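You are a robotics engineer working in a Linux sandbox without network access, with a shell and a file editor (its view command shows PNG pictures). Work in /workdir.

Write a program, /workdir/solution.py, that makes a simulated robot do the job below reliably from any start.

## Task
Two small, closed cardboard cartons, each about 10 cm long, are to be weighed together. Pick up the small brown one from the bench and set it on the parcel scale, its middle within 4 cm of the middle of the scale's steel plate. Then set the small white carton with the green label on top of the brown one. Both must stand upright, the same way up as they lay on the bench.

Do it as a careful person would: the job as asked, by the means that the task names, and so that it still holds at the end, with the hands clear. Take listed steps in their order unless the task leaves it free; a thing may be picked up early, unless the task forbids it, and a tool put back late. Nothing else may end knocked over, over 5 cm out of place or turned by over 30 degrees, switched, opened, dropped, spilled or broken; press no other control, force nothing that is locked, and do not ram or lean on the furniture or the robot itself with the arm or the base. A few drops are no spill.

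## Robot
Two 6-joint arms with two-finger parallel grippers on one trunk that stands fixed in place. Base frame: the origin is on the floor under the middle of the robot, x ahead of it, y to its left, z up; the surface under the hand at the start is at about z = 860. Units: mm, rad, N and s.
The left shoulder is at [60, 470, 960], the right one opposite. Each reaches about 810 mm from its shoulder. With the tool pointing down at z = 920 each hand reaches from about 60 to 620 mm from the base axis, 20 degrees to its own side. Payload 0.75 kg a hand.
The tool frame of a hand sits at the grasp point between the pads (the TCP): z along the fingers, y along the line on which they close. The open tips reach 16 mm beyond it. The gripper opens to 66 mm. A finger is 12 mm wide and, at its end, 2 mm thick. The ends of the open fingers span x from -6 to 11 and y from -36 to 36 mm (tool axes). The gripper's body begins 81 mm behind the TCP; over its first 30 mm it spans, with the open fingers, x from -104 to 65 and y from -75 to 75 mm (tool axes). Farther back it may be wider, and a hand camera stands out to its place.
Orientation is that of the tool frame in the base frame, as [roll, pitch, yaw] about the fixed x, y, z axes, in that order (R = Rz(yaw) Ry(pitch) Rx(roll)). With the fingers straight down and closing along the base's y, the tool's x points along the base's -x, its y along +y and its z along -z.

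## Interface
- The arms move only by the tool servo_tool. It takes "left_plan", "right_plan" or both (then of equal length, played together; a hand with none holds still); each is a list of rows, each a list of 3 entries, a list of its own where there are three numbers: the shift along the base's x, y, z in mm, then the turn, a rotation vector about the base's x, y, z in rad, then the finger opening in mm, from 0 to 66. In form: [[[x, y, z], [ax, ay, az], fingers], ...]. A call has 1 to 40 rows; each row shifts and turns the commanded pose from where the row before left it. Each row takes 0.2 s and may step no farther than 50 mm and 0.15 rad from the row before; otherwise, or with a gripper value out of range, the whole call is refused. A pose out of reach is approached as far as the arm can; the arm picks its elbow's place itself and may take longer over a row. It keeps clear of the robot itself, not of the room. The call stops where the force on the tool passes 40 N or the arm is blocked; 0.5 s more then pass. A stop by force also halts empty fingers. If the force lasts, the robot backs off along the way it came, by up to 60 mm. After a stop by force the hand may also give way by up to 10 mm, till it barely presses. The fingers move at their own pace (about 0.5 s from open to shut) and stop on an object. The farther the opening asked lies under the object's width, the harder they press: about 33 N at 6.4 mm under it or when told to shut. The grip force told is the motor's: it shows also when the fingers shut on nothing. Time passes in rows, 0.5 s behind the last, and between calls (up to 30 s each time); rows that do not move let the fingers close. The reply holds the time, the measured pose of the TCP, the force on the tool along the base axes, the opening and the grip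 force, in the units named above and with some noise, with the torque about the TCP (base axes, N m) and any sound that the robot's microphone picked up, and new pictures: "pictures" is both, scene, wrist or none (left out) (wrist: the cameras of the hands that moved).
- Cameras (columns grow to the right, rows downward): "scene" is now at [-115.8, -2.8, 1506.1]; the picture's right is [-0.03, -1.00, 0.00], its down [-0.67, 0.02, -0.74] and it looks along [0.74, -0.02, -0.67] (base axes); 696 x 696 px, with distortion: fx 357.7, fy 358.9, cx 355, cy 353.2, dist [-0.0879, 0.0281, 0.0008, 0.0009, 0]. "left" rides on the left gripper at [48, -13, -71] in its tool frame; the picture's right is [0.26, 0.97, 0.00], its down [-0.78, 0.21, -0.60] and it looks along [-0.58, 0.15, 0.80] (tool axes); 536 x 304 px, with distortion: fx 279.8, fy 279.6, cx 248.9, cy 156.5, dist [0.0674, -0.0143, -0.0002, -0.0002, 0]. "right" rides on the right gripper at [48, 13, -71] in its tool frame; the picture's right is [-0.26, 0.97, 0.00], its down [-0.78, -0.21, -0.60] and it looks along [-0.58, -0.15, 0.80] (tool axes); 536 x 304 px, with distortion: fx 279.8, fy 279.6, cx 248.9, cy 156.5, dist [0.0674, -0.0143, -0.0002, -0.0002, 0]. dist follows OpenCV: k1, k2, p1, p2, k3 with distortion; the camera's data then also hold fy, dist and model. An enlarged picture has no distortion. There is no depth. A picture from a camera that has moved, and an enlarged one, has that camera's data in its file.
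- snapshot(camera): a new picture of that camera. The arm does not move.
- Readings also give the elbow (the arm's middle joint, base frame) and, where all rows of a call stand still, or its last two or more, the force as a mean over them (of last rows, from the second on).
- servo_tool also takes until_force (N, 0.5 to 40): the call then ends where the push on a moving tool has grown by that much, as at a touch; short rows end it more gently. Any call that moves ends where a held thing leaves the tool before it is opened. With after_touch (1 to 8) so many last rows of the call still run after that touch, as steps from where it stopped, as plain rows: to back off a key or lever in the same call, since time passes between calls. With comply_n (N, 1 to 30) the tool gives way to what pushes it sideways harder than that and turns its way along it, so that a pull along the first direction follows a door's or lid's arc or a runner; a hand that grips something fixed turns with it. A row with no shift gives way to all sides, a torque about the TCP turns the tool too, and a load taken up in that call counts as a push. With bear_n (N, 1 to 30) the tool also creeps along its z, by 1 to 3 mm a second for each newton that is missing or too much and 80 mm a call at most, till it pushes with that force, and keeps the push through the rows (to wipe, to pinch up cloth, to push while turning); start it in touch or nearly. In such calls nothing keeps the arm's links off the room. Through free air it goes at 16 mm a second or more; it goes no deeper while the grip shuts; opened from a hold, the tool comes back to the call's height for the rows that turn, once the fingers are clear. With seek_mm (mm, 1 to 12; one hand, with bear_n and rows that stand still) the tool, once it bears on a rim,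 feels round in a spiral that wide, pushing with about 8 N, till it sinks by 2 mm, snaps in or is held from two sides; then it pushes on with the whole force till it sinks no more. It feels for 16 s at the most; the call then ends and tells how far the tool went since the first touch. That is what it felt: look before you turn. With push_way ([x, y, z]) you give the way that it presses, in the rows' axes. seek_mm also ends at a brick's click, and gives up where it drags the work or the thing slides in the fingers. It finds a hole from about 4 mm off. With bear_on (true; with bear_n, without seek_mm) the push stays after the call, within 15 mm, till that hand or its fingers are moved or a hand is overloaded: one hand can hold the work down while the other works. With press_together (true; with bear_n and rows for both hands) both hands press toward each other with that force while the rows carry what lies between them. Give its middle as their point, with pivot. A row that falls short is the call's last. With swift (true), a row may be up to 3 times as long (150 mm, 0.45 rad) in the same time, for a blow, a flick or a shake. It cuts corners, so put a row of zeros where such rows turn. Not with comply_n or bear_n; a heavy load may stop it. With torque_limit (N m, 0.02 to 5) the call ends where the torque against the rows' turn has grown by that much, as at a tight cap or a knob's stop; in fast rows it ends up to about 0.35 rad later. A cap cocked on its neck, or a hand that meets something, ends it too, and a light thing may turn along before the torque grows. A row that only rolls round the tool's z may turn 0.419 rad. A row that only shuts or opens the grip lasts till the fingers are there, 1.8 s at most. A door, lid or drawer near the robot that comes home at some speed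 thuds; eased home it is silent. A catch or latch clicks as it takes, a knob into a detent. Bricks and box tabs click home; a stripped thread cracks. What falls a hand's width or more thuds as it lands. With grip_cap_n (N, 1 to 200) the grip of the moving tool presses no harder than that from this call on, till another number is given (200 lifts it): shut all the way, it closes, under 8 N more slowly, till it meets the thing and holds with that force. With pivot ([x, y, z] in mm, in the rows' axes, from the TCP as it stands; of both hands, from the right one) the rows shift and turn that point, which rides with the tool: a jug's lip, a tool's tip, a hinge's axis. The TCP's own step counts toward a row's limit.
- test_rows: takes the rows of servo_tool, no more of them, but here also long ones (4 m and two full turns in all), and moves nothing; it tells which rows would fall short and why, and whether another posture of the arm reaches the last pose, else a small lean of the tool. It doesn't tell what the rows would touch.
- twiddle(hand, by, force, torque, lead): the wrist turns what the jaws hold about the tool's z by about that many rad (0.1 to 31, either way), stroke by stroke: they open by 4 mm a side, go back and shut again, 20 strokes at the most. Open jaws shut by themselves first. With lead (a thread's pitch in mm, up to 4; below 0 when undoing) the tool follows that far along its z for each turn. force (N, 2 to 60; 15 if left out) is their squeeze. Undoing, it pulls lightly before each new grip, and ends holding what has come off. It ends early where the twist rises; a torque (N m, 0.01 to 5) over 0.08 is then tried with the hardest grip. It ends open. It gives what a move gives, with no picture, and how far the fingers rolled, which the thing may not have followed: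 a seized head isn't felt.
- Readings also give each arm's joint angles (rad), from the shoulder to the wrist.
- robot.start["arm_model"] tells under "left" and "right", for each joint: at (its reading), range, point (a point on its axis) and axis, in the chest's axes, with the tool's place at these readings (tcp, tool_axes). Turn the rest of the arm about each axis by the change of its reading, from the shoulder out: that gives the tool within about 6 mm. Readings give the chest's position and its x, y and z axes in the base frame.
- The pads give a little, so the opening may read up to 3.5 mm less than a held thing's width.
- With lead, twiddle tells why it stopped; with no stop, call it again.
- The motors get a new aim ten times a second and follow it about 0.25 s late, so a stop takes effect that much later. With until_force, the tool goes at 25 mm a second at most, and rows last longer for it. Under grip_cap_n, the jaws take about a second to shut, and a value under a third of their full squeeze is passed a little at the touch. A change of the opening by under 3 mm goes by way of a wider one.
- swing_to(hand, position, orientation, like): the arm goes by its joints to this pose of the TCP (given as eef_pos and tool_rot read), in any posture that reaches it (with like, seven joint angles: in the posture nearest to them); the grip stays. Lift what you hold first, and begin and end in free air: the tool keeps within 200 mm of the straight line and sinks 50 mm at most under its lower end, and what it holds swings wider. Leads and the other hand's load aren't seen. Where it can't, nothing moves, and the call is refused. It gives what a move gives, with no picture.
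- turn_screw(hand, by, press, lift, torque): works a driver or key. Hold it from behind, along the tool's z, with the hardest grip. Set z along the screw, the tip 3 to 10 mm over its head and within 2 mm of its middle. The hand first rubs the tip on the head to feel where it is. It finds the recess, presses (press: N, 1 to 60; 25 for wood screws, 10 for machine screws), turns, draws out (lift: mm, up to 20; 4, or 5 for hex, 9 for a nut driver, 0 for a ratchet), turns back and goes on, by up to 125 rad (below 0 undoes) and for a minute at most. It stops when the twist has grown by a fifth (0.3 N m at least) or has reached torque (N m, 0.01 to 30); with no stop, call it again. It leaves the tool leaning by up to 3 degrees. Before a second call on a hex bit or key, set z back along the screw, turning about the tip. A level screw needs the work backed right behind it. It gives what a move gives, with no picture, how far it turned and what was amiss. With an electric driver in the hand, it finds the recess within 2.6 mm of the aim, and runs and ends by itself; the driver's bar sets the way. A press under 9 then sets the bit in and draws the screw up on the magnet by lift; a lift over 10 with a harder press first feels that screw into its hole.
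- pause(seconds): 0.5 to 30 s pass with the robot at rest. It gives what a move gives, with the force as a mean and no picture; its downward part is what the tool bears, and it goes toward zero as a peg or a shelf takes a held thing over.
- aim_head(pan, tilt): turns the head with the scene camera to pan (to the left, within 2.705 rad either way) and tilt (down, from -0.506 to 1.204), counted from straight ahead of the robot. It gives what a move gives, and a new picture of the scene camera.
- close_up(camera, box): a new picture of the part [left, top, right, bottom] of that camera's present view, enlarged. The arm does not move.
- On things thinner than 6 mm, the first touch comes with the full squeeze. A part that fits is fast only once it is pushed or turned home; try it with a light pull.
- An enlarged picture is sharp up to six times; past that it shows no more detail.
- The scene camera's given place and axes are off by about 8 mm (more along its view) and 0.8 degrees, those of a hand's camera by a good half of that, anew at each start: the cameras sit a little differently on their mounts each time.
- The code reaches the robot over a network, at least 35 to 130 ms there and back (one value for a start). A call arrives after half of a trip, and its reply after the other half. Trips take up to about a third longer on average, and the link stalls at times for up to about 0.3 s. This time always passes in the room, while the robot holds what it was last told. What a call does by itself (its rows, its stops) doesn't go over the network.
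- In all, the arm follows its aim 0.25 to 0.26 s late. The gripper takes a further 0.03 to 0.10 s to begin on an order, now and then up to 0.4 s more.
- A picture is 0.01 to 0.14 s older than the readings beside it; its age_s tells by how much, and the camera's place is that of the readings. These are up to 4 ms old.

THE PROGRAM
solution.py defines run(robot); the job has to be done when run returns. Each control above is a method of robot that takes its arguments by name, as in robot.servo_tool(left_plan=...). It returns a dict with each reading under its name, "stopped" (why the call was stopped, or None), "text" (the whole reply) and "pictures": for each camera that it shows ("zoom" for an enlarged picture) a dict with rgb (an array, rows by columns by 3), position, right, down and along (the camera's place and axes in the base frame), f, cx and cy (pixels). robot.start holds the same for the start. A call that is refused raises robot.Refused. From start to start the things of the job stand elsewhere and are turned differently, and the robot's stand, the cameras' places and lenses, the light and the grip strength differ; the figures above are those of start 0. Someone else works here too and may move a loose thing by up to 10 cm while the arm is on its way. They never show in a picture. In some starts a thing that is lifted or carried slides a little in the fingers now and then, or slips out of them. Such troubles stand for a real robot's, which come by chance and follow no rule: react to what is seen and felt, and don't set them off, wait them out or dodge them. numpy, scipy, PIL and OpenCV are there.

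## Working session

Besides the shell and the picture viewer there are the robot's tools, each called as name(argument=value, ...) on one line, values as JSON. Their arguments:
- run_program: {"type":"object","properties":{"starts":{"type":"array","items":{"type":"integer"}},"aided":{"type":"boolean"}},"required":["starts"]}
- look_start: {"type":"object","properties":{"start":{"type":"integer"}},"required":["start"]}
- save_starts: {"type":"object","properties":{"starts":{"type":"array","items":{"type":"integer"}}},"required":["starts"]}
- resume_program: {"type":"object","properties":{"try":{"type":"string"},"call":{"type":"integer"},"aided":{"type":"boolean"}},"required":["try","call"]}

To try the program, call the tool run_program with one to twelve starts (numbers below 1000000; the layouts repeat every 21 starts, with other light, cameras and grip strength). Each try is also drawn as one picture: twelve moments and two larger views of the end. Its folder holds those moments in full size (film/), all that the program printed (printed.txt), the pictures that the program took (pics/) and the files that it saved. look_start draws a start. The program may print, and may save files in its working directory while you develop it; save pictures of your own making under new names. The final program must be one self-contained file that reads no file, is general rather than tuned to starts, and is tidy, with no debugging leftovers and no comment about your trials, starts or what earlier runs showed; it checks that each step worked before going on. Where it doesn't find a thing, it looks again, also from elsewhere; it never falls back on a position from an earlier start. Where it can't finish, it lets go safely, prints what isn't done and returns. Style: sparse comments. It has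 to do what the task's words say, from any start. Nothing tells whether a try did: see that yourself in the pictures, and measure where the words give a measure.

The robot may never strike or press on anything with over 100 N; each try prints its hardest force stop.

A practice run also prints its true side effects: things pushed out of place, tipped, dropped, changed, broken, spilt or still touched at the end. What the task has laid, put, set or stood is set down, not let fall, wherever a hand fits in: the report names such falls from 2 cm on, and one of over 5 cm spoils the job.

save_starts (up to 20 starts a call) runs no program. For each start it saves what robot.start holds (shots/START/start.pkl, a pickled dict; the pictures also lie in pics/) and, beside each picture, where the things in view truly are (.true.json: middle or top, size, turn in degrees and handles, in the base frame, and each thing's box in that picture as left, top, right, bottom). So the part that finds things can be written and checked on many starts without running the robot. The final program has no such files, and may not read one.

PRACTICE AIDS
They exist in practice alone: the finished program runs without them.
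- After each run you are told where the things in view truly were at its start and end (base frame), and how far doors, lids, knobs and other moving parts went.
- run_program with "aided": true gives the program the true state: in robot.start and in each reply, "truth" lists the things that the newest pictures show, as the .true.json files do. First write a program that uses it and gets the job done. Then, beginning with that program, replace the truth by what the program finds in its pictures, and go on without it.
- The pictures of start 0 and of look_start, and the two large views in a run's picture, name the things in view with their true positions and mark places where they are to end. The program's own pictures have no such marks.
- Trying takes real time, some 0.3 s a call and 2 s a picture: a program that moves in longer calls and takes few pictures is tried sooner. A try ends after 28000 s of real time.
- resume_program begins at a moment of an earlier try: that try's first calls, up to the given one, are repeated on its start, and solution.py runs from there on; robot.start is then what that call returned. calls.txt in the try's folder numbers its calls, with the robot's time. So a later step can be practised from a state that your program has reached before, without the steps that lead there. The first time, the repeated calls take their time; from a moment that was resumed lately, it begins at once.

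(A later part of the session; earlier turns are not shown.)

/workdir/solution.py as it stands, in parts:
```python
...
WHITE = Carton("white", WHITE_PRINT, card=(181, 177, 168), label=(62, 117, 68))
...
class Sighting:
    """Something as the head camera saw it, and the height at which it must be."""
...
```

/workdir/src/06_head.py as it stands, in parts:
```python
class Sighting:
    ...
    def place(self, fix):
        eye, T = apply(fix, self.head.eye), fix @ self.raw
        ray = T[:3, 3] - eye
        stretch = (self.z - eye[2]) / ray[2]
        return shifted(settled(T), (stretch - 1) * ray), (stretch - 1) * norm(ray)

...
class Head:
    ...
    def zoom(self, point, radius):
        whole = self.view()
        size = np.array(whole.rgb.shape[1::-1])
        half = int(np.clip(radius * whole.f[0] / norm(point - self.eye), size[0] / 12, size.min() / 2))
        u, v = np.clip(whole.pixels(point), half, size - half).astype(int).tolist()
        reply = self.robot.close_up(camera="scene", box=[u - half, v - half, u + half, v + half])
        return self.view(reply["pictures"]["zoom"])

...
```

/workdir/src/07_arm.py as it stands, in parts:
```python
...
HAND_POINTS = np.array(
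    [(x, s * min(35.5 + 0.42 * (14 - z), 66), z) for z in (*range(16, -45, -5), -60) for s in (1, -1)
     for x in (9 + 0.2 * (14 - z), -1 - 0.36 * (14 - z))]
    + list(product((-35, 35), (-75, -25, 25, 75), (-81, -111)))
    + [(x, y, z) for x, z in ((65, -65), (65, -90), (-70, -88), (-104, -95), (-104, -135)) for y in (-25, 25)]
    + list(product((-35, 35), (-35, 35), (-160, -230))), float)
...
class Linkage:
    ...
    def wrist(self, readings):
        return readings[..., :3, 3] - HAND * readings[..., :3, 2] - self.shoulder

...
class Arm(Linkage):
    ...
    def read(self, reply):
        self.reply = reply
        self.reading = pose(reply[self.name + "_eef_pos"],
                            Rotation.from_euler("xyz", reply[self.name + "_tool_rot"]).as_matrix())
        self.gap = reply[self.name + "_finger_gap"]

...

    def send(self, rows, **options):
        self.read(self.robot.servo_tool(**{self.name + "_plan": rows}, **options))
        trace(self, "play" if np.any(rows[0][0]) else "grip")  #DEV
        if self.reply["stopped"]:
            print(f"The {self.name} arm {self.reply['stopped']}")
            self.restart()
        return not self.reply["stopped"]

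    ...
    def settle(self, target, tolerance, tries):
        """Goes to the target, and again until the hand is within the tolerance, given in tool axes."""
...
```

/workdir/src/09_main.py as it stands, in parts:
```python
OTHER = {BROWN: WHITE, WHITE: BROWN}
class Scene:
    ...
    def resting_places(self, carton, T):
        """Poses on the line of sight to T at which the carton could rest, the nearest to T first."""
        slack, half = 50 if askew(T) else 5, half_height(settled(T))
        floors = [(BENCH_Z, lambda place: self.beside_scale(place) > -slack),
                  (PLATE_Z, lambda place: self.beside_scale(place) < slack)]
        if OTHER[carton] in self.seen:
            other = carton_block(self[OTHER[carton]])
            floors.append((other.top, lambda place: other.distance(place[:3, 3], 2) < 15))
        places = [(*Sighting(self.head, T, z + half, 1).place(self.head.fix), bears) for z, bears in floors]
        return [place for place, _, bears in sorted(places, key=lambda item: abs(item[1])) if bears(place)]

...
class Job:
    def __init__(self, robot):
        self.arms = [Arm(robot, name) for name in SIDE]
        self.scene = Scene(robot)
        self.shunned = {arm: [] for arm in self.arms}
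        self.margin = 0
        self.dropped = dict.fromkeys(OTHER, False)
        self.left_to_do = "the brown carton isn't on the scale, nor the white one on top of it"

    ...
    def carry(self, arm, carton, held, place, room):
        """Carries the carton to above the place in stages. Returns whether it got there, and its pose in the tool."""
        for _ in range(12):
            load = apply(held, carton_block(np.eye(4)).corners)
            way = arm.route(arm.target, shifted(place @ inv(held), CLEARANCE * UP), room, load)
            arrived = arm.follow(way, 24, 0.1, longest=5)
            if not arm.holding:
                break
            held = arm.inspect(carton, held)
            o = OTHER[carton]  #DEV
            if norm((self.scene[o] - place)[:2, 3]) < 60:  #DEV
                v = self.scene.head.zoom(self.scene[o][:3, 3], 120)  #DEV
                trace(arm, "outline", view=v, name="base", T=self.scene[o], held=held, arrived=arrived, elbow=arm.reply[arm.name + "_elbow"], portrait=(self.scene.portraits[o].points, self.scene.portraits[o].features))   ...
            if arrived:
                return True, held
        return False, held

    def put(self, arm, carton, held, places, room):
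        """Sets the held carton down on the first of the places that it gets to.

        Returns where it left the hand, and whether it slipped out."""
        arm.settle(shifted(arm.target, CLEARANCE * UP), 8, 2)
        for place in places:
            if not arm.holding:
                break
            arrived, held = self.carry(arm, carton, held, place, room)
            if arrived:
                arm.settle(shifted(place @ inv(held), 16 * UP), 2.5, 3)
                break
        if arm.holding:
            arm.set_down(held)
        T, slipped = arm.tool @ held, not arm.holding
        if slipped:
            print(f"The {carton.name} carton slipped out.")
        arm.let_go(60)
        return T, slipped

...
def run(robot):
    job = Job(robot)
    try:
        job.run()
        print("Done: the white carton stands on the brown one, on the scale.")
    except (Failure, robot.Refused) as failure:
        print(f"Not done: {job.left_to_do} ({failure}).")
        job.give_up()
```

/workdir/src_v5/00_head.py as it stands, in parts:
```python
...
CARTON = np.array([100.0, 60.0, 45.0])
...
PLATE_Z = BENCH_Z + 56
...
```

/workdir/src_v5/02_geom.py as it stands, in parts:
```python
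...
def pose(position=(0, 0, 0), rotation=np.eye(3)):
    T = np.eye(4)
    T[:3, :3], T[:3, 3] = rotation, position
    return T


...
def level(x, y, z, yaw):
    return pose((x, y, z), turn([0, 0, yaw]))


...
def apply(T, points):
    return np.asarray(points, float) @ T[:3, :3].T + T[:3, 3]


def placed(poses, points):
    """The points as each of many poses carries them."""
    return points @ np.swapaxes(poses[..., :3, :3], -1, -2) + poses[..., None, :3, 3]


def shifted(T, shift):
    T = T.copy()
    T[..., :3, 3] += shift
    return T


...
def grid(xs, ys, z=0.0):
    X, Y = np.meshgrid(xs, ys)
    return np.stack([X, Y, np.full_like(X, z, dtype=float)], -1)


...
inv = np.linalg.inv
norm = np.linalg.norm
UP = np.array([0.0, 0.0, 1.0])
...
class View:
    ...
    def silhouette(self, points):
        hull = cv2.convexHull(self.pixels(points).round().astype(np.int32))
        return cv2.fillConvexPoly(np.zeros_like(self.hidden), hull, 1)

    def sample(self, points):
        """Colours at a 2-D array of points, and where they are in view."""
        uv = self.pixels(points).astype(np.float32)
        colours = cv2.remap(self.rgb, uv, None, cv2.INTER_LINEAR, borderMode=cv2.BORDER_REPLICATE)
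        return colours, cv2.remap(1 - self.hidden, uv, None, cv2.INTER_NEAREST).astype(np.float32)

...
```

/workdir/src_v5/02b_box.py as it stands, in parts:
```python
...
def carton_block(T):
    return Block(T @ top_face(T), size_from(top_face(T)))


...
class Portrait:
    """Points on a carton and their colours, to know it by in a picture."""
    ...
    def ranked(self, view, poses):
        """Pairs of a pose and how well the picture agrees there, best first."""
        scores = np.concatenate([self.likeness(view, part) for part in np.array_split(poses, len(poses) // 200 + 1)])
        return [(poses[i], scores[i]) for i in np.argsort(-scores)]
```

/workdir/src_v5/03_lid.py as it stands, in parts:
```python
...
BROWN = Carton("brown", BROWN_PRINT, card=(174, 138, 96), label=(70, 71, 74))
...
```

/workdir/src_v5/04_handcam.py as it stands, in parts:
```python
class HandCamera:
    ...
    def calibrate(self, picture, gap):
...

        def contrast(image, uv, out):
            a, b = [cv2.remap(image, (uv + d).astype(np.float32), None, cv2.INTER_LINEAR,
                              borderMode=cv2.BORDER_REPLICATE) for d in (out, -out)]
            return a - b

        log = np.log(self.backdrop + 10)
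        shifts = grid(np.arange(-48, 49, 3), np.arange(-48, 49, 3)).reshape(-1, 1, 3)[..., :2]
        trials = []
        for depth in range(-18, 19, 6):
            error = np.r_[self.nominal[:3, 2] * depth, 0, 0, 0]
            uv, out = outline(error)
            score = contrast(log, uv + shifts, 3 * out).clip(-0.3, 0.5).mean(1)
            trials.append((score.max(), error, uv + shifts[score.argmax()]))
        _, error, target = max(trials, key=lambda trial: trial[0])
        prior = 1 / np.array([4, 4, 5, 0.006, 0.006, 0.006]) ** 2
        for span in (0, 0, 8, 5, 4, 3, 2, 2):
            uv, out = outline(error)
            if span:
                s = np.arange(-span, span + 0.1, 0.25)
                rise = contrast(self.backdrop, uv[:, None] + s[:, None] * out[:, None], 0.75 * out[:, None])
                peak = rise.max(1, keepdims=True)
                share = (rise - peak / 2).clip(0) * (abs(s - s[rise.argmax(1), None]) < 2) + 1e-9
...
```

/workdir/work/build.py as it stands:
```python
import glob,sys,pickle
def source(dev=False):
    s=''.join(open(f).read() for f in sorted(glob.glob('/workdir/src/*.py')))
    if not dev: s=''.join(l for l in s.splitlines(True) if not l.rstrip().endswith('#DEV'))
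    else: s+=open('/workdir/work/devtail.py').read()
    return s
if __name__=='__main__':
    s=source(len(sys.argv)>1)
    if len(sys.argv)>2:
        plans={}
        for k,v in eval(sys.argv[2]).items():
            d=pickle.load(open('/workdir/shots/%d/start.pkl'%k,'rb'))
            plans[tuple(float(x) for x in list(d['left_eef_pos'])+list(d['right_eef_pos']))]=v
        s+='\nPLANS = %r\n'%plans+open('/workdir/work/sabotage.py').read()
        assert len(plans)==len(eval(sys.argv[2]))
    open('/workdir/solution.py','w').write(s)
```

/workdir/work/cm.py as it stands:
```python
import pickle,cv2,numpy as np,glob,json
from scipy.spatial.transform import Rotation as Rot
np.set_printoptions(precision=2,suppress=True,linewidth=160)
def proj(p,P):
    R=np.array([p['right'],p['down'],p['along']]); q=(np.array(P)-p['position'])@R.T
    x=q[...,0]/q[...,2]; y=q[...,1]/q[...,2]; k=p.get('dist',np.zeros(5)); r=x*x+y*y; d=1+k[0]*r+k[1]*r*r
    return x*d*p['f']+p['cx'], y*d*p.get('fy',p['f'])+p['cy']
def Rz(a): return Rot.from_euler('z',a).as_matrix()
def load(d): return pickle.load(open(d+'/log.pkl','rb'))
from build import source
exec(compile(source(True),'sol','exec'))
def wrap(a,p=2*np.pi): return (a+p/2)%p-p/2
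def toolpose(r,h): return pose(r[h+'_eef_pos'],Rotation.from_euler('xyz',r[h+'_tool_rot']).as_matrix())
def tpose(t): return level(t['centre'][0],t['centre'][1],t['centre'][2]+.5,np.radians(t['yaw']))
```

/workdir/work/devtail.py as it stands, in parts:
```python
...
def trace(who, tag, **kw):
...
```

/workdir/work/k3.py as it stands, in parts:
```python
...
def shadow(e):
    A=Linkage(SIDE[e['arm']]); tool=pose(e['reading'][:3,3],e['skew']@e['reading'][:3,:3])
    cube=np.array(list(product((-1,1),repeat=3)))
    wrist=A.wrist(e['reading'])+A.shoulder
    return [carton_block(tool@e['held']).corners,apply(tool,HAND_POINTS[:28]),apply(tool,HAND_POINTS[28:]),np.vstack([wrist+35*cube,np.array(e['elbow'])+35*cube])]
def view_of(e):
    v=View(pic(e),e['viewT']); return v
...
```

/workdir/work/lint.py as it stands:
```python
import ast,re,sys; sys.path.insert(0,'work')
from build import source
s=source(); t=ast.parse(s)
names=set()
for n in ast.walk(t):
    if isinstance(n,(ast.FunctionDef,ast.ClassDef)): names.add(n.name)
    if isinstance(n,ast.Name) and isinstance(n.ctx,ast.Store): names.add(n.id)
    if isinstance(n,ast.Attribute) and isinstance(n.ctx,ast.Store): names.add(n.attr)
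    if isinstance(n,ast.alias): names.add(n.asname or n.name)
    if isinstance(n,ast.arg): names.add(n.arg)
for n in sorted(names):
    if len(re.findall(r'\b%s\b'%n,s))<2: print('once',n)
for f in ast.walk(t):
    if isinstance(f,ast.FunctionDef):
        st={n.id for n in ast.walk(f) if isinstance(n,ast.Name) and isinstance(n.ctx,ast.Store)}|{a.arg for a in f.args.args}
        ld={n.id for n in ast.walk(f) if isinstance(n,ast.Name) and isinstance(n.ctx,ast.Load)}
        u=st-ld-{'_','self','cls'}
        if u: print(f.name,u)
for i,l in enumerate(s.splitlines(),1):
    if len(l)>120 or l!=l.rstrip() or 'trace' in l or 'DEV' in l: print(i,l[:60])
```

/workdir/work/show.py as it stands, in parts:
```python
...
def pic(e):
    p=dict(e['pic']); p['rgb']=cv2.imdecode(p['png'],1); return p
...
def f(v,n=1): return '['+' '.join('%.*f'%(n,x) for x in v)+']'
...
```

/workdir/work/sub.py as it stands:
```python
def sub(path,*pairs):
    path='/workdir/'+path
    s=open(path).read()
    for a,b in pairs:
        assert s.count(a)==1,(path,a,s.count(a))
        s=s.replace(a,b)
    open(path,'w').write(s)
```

View /workdir/work/o.png

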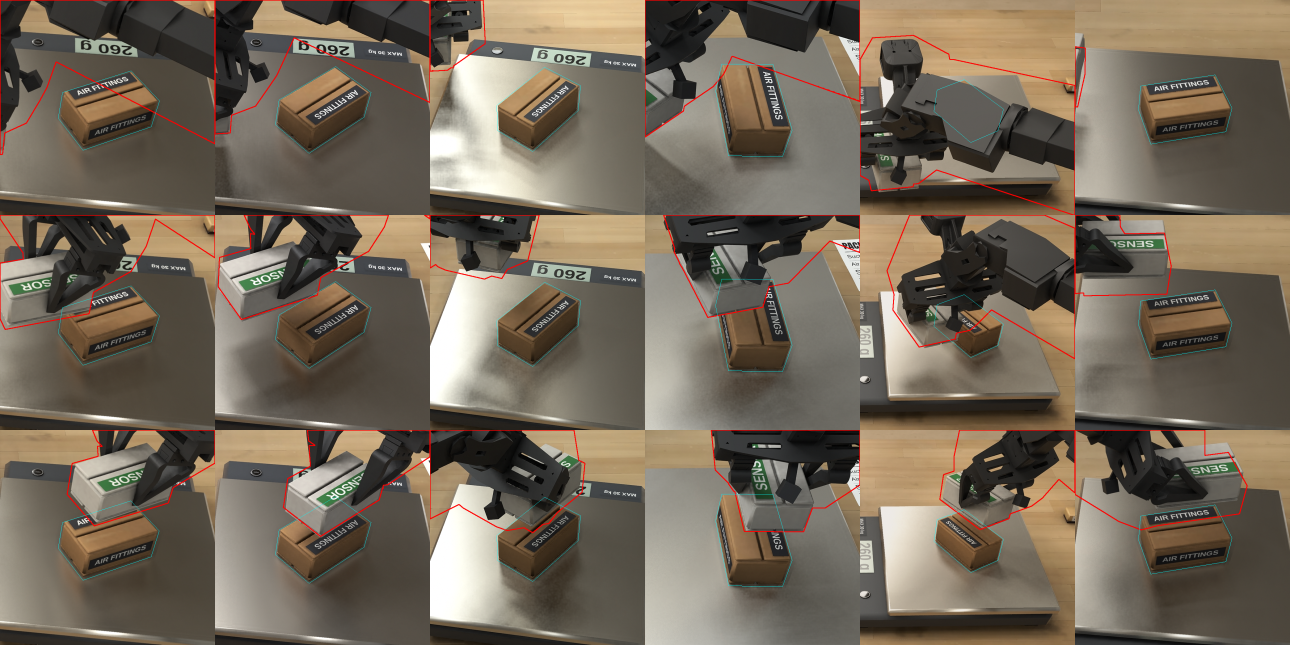

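```bash
cd /workdir && cat > work/k4.py <<'E'
import sys,glob,time; sys.path.insert(0,'work')
from k3 import *
for d in sorted(glob.glob('runs/026_start*')):
    for e in [e for e in load(d) if e.get('name')=='base' and e['arrived'] and e['T'][2,3]>930]:
        v=view_of(e); v.hidden=cv2.dilate(np.max([v.silhouette(p) for p in shadow(e)],0),np.ones((11,11)))
        P=Portrait.__new__(Portrait); P.points,P.features=e['portrait']
        def search(T):
            for steps in (np.arange(-40, 41, 4), np.arange(-3, 4)):
                poses = T @ np.array([level(x, y, 0, yaw) for x, y, yaw in product(steps, steps, steps[::2] / 80)])
                T, l = P.ranked(v, poses)[0]
            return T,l
        t=time.time(); T,l=search(e['T']); t=time.time()-t
        cnt=v.sample(placed(e['T'][None],P.points))[1].sum()
        o='%s n%d/%d l%.2f d%.1f %.1fs |'%(d[-2:],cnt,len(P.points),l,norm((T-e['T'])[:2,3]),t)
        for s in ((20,0),(0,-20),(-55,0),(55,0),(0,55),(0,-55),(85,0),(0,90)):
            U=e['T']@pose((*s,0)); T,l=search(U); o+=' %.2f/%.0f'%(l,norm((T-U)[:2,3]))
        print(o)
E
python work/k4.py
```

```text
49 n2294/2631 l0.96 d0.0 6.4s | 0.96/20 0.96/20 0.70/43 0.68/43 0.39/44 0.36/58 0.52/43 0.11/35
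54 n2091/2631 l0.91 d0.0 6.4s | 0.91/20 0.91/20 0.62/43 0.64/43 0.35/59 0.52/40 0.42/42 0.08/43
60 n2101/2631 l0.88 d0.0 6.9s | 0.88/20 0.88/20 0.52/43 0.60/43 0.33/60 0.56/32 0.53/52 0.06/44
63 n2110/2631 l0.90 d0.0 5.7s | 0.90/20 0.90/20 0.66/43 0.64/43 0.40/39 0.46/43 0.23/43 0.26/57
64 n2356/2631 l0.89 d0.0 7.6s | 0.89/20 0.89/20 0.48/43 0.58/43 0.43/44 0.40/44 0.40/43 0.31/50
79 n2047/2631 l0.93 d0.0 6.7s | 0.93/20 0.93/20 0.69/43 0.67/43 0.52/30 0.40/59 0.47/43 0.51/26
```

```bash
cd /workdir && python - <<'E'
import sys,re; sys.path.insert(0,'work')
from sub import sub
s=open('src/09_main.py').read()
a=s.index("            o = OTHER[carton]  #DEV"); b=s.index("            if arrived:\n                return True, held")
open('src/09_main.py','w').write(s[:a]+s[b:])
sub('src/02_geom.py',('''    def sample(self, points):
''','''    def hide(self, hulls):
        for points in hulls:
            self.hidden |= cv2.dilate(self.silhouette(points), np.ones((11, 11)))
        return self

    def sample(self, points):
'''))
sub('src/07_arm.py',('''    def send(self, rows, **options):
''','''    def hulls(self, held):
        """Corner points of the held carton, of the hand and of the forearm."""
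        ends = self.shoulder + self.wrist(self.reading), self.reply[self.name + "_elbow"]
        forearm = np.vstack([end + np.array(list(product((-35, 35), repeat=3))) for end in ends])
        return carton_block(self.tool @ held).corners, apply(self.tool, HAND_POINTS), forearm

    def send(self, rows, **options):
'''))
sub('src/09_main.py',('''        if OTHER[carton] in self.seen:
            view.hidden = cv2.dilate(view.silhouette(carton_block(self[OTHER[carton]]).corners), np.ones((11, 11)))
        return view
''','''        return view.hide([carton_block(self[OTHER[carton]]).corners] if OTHER[carton] in self.seen else [])

    def has_left(self, carton, hulls):
        """Whether the carton's place shows past these things, and the carton isn't there any more."""
        T, portrait = self[carton], self.portraits[carton]
        view = self.head.zoom(T[:3, 3], 120).hide(hulls)
        if view.sample(placed(T[None], portrait.points))[1].mean() < 0.3:
            return False
        poses = np.array([shifted(T, shift) for shift in grid(*[np.arange(-24, 25, 3)] * 2).reshape(-1, 3)])
        best, likeness = portrait.ranked(view, poses)[0]
        trace(self, "outline", name="base", T=best, match=likeness, seen=view.sample(placed(T[None], portrait.points))[1].mean())  #DEV
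        return likeness < 0.6 or norm((best - T)[:3, 3]) > 10
'''),
('''        self.margin = 0
        self.dropped =''','''        self.margin = self.turned_back = 0
        self.dropped ='''),
('''            if arrived:
                arm.settle(shifted(place @ inv(held), 16 * UP), 2.5, 3)
''','''            if arrived and self.base_ready(arm, held, place):
                arm.settle(shifted(place @ inv(held), 16 * UP), 2.5, 3)
'''),
('''    def put(self, arm, carton, held, places, room):
''','''    def base_ready(self, arm, held, place):
        """A last look before stacking, since someone may have moved the brown carton."""
        stacking = place[2, 3] > PLATE_Z + 1.3 * CARTON[2]
        if stacking and self.turned_back < 2 and self.scene.has_left(BROWN, arm.hulls(held)):
            print("The brown carton has left its place.")
            self.turned_back += 1
            return False
        return True

    def put(self, arm, carton, held, places, room):
'''))
E
python work/lint.py; cat work/sabotage.py
```

```text
once __getitem__


_put, _init = Job.put, Job.__init__


def _init2(self, robot):
    _init(self, robot)
    key = min(PLANS, key=lambda k: norm(np.subtract(k, robot.start["left_eef_pos"] + robot.start["right_eef_pos"]
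                                                    if isinstance(robot.start["left_eef_pos"], list) else
                                                    np.r_[robot.start["left_eef_pos"], robot.start["right_eef_pos"]])))
    self.specs = list(PLANS[key])
    print("SABOTAGE", self.specs)


def _put2(self, arm, carton, held, places, room):
    spec = self.specs.pop(0) if self.specs else None
    if spec is None:
        return _put(self, arm, carton, held, places, room)
    if spec == "quit":
        raise Failure("quit")
    print("sabotage", spec)
    arm.settle(shifted(arm.target, CLEARANCE * UP), 8, 2)
    before = levelled(arm.tool @ held)
    face = top_face(before)
    if spec[0] == "edge":
        P = self.scene["plate"]
        sides = [P @ level(0, 0, 0, k * np.pi / 2) @ pose((PLATE[k % 2] / 2 + spec[1], 0, 0)) for k in range(4)]
        S = min(sides, key=lambda S: norm(S[:2, 3] - [330, 100]))
        options = [S @ level(0, dy, 30, spec[2] + k * np.pi) for k in (0, 1) for dy in (-40, 0, 40)]
    elif spec[0] == "at":
        options = [shifted(before, np.array(spec[1]) - before[:3, 3])]
    else:
        options = []
        for yaw in YAWS:
            T = level(340, 110, 0, yaw) @ pose(rotation=turn(spec[1])) @ inv(face)
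            options.append(shifted(T, (BENCH_Z + half_height(T) + spec[2] - T[2, 3]) * UP))
    place = min(options, key=lambda T: arm.strain((T @ inv(held))[None])[0] + room.crowding(placed((T @ inv(held))[None], HAND_POINTS))[0])
    arrived, held = self.carry(arm, carton, held, place, room)
    if spec[0] == "r" and spec[2] == 0:
        arm.settle(shifted(place @ inv(held), 16 * UP), 4, 2)
        arm.set_down(held)
    else:
        arm.settle(place @ inv(held), 4, 2)
    arm.let_go(60)
    return level(*place[:3, 3], yaw_of(place @ face)) @ inv(face), True


Job.put, Job.__init__ = _put2, _init2

_find, _move = Scene.find, Job.move
BLIND = []


def _find2(self, carton, maybe):
    return False if carton.name in BLIND else _find(self, carton, maybe)


def _move2(self, carton, ready):
    if carton.name in BLIND:
        BLIND.remove(carton.name)
    return _move(self, carton, ready)


def _init3(self, robot):
    _init2(self, robot)
    BLIND[:] = [s for s in self.specs if s in ("brown", "white")]
    self.specs = [s for s in self.specs if s not in ("brown", "white")]


Scene.find, Job.move, Job.__init__ = _find2, _move2, _init3
```

```bash
cd /workdir && python - <<'E'
import sys,re; sys.path.insert(0,'work')
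from sub import sub
sub('src/09_main.py',('def base_ready(self, arm, held, place):','def base_ready(self, arm, carton, held, place):'),
('stacking = place[2, 3] > PLATE_Z + 1.3 * CARTON[2]','stacking = carton is WHITE and place[2, 3] > PLATE_Z + 1.3 * CARTON[2]'),
('self.base_ready(arm, held, place)','self.base_ready(arm, carton, held, place)'))
E
python work/build.py dev && cat >> solution.py <<'E'


_plan = Job.plan
FAKED = []


def _plan2(self, carton, ready, room):
    move, base = _plan(self, carton, ready, room)
    if carton is WHITE and "goal" in move.purpose and not FAKED:
        FAKED.append(1)
        T = shifted(self.scene[BROWN], np.array([-35, -45, 0]))
        self.scene.seen[BROWN] = Sighting(self.scene.head, T, T[2, 3], np.inf)
        print("FAKE")
        move, base = _plan(self, carton, ready, room)
    return move, base


Job.plan = _plan2
E
```

```text
(no output)
```

run_program(starts=[56,62], aided=true)

```text
start 56: the program ran to its end; ended at 279 s after 190 calls; force stops 0; side effects: none; picture: runs/027_start56/film.png
truly, at the start (base frame, mm): spares carton middle [256.0, 118.0, 882.0], turned -140.0 degrees; parcel scale top [498.0, -131.0, 916.0], turned -88.0 degrees; spares carton middle [595.0, 197.0, 882.0], turned -37.0 degrees; tare key middle [334.0, -227.0, 900.0], slid to -0.0 (shut 0.0, open 2.0); parcel scale middle [465.0, -132.0, 888.0], turned -88.0 degrees; tape measure middle [334.0, -350.0, 893.0], turned -90.0 degrees; label drawer middle [379.0, 10.0, 723.0], slid to 0.0 (shut 0.0, open 360.0); front carton flap middle [714.0, 350.0, 1038.0], turned to 112.0 degrees (shut 0.0, open 112.0)
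truly, at the end (base frame, mm): spares carton middle [498.0, -123.0, 938.0], turned -89.0 degrees; parcel scale top [498.0, -131.0, 916.0], turned -88.0 degrees; spares carton middle [495.0, -127.0, 983.0], turned -88.0 degrees; tape measure middle [334.0, -350.0, 893.0], turned -90.0 degrees; tare key middle [334.0, -227.0, 900.0], slid to -0.0 (shut 0.0, open 2.0); tape drawer middle [378.0, -470.0, 723.0], slid to 0.0 (shut 0.0, open 360.0); marker pen middle [540.0, -680.0, 869.0], turned -75.0 degrees; packing slip middle [580.0, -410.0, 860.0]
truly, parts that move: tare key slides from 0 (shut) to 2 (open) mm: -0 at the start, -0 to -0 on the way, -0 at the end; label drawer slides from 0 (shut) to 360 (open) mm: 0 at the start, 0 to 0 on the way, 0 at the end; front carton flap turns from 0 (shut) to 112 (open) degrees: 112 at the start, 112 to 112 on the way, 112 at the end; tape drawer slides from 0 (shut) to 360 (open) mm: 0 at the start, 0 to 0 on the way, 0 at the end; right carton flap turns from 0 (shut) to 112 (open) degrees: 112 at the start, 112 to 112 on the way, 112 at the end; left carton flap turns from 0 (shut) to 112 (open) degrees: 112 at the start, 112 to 112 on the way, 112 at the end; back carton flap turns from 0 (shut) to 112 (open) degrees: 112 at the start, 112 to 112 on the way, 112 at the end
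The right arm takes the brown carton to its goal.
The left arm takes the white carton to a free spot.
FAKE
The right arm takes the white carton to its goal.
The brown carton has left its place.
The right arm takes the white carton to its goal.
Done: the white carton stands on the brown one, on the scale.
cpu 61 calls 190

start 62: the program ran to its end; ended at 482 s after 321 calls; force stops 0; side effects: none; picture: runs/027_start62/film.png
truly, at the start (base frame, mm): spares carton middle [304.0, 155.0, 882.0], turned 36.0 degrees; parcel scale top [493.0, -134.0, 916.0], turned 94.0 degrees; spares carton middle [565.0, 252.0, 882.0], turned -94.0 degrees; parcel scale middle [525.0, -131.0, 888.0], turned 94.0 degrees; label drawer middle [379.0, -40.0, 723.0], slid to 0.0 (shut 0.0, open 360.0); tape measure middle [400.0, -354.0, 893.0], turned -90.0 degrees; tare key middle [654.0, -32.0, 900.0], slid to -0.0 (shut 0.0, open 2.0); front carton flap middle [714.0, 300.0, 1038.0], turned to 112.0 degrees (shut 0.0, open 112.0)
truly, at the end (base frame, mm): spares carton middle [495.0, -127.0, 938.0], turned -173.0 degrees; spares carton middle [499.0, -122.0, 983.0], turned -173.0 degrees; tape measure middle [400.0, -354.0, 893.0], turned -90.0 degrees; tape drawer middle [378.0, -520.0, 723.0], slid to 0.0 (shut 0.0, open 360.0); packing slip middle [580.0, -460.0, 860.0]; marker pen middle [540.0, -730.0, 869.0], turned -75.0 degrees
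truly, parts that move: label drawer slides from 0 (shut) to 360 (open) mm: 0 at the start, 0 to 0 on the way, 0 at the end; tare key slides from 0 (shut) to 2 (open) mm: -0 at the start, -0 to -0 on the way, -0 at the end; front carton flap turns from 0 (shut) to 112 (open) degrees: 112 at the start, 112 to 112 on the way, 112 at the end; tape drawer slides from 0 (shut) to 360 (open) mm: 0 at the start, 0 to 0 on the way, 0 at the end; right carton flap turns from 0 (shut) to 112 (open) degrees: 112 at the start, 112 to 112 on the way, 112 at the end; left carton flap turns from 0 (shut) to 112 (open) degrees: 112 at the start, 112 to 112 on the way, 112 at the end; back carton flap turns from 0 (shut) to 112 (open) degrees: 112 at the start, 112 to 112 on the way, 112 at the end
The left arm takes the brown carton to a free spot.
The brown carton slipped out.
The left arm takes the brown carton to a free spot.
The right arm takes the brown carton to its goal.
The right arm stopped in row 8 (right hand): the held thing left the tool; the commanded pose is now the measured one
The brown carton slipped out.
The right arm takes the brown carton to its goal.
The left arm takes the white carton to a free spot.
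FAKE
The right arm takes the white carton to its goal.
The brown carton has left its place.
The right arm takes the white carton to its goal.
The white carton slipped out.
The right arm takes the white carton to its goal.
Done: the white carton stands on the brown one, on the scale.
cpu 100 calls 321
```

```bash
cd /workdir && python work/build.py dev; cat > work/k5.py <<'E'
import sys,glob; sys.path.insert(0,'work')
from show import *
for d in sorted(glob.glob('runs/%s_start*'%sys.argv[1])):
    L=[e for e in load(d) if e['tag'] in('play','grip','move')]
    for a,b in zip(L,L[1:]):
        if b['tag']=='move': m=b['move']
        if a['tag']=='move' or b['tag']=='move' or a['arm']!=b['arm']: continue
        if 40<a['gap']<63 and b['gap']<35:
            print(d[5:],b['call'],b['arm'],'t%.0f s%d d%d'%(np.degrees(m['grasp'][0]),*m['grasp'][1:3]),f(a['reading'][:3,3],0),f(b['reading'][:3,3],0),'gap %.1f %.1f'%(a['gap'],b['gap']),bool(b['stopped']),'thud' in b['text'])
E
python work/k5.py '02[2-7]'; python work/show.py runs/027_start62 outline | cut -c1-150
python - <<'E'
import sys; sys.path.insert(0,'work')
from show import *
e=[e for e in load('runs/026_start79') if e['tag']=='sight' and e['call']==45][0]
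cv2.imwrite('work/o.png',pic(e)['rgb'][...,::-1])
E
```

```text
022_start44 78 right t35 s0 d18 [302 133 933] [384 93 993] gap 59.4 0.0 True False
022_start44 150 left t55 s0 d18 [690 161 893] [691 159 941] gap 58.1 0.1 True False
022_start48 65 right t25 s0 d18 [282 87 888] [282 88 932] gap 59.7 0.1 True False
022_start50 87 left t-30 s0 d4 [572 103 947] [574 110 1015] gap 58.3 0.0 True False
022_start50 121 left t-35 s0 d-3 [534 218 971] [534 218 970] gap 50.8 0.0 True False
022_start50 152 left t45 s0 d18 [536 211 888] [538 211 936] gap 58.0 0.0 True False
024_start44 84 right t35 s0 d18 [332 123 924] [375 101 994] gap 59.4 0.1 True False
025_start42 121 left t10 s0 d18 [502 135 932] [388 97 938] gap 58.2 0.0 True False
025_start45 176 right t30 s0 d18 [326 81 927] [372 51 984] gap 58.0 0.0 True False
025_start45 205 right t30 s0 d18 [326 79 924] [395 35 987] gap 58.3 0.1 True False
025_start45 249 left t15 s0 d18 [395 49 907] [397 46 956] gap 58.1 0.1 False False
025_start46 84 right t35 s0 d18 [273 129 916] [339 104 981] gap 59.6 0.0 True False
025_start46 198 right t20 s0 d18 [323 54 886] [324 54 930] gap 58.8 0.0 True False
026_start54 40 left t0 s0 d18 [339 97 931] [339 97 935] gap 60.8 0.1 True False
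026_start79 30 right t40 s0 d18 [325 124 973] [379 30 995] gap 59.6 0.0 True False
026_start79 79 right t35 s0 d18 [264 153 889] [264 154 936] gap 59.6 0.0 False False
027_start62 25 left t0 s0 d18 [306 157 887] [305 154 931] gap 59.6 0.0 False False
027_start62 100 right t25 s0 d18 [291 77 927] [326 65 991] gap 59.6 0.0 True False
027_start62 265 right t25 s0 d18 [324 83 886] [322 87 933] gap 58.1 0.0 False False
222 outline base m0.20 [485 -150 938] up[0.00 0.00 1.00] err[-10 -22 0] raw[-10 -22 0] -0.3
300 outline base m0.91 [496 -128 938] up[0.00 0.00 1.00] err[1 -0 0] raw[1 -0 0] -0.3
```

View /workdir/work/o.png

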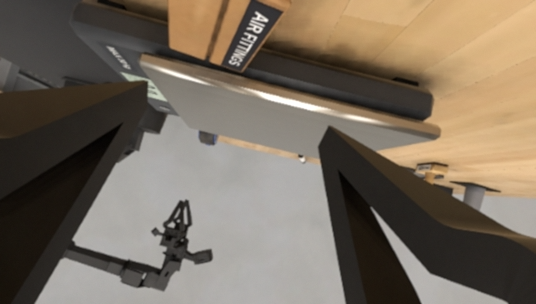

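```bash
cd /workdir && python - <<'E'
import sys,re; sys.path.insert(0,'work')
from sub import sub
sub('src/04_handcam.py',('trials = []','guesses = []'),('trials.append(','guesses.append('),('max(trials, key=lambda trial: trial[0])','max(guesses, key=lambda guess: guess[0])'))
sub('src/09_main.py',('except (Failure, robot.Refused) as failure:','except (Failure, robot.Refused, np.linalg.LinAlgError) as failure:'))
E
python work/lint.py; python work/build.py; python -c "import ast;ast.parse(open('solution.py').read())"; grep -n "open(\|pickle\|truth\|trace" solution.py; grep -n "^ *#" solution.py; rm -rf src_v6; cp -r src src_v6; cp solution.py work/final_candidate1.py
```

```text
once __getitem__
30:# The print on each lid's label, one character per square millimetre.
196:# A carton's pose is that of its middle: x along it, z through the lid, the lid's label towards +y.
197:# A face's frame has x along its longer side and z outwards; the lid comes first.
344:# The lid, and where a lid would lie that bore the label of the carton's flank.
354:    # How far a fit may stray from its guess, in shifts and turns along the label's axes.
389:                # A long straight edge scores all along its length, a lid only in one place.
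544:    # Outer, end and inner edge of a finger in tool axes, y counted from its pad.
567:        # The fingers are dark in every picture; what lies behind them is bright in at least one.
706:        # Someone may have moved it; a large difference counts as the head's error only when it comes up again.
806:        # Flaps of open boxes lean out over the bench.
838:# How far the wrist gets from the shoulder: with ease, at the most, and as commanded.
841:# Per joint: its give in rad per N m, and the torques that overcome its friction in either sense.
1604:        # The pads square the carton up and centre it.
```

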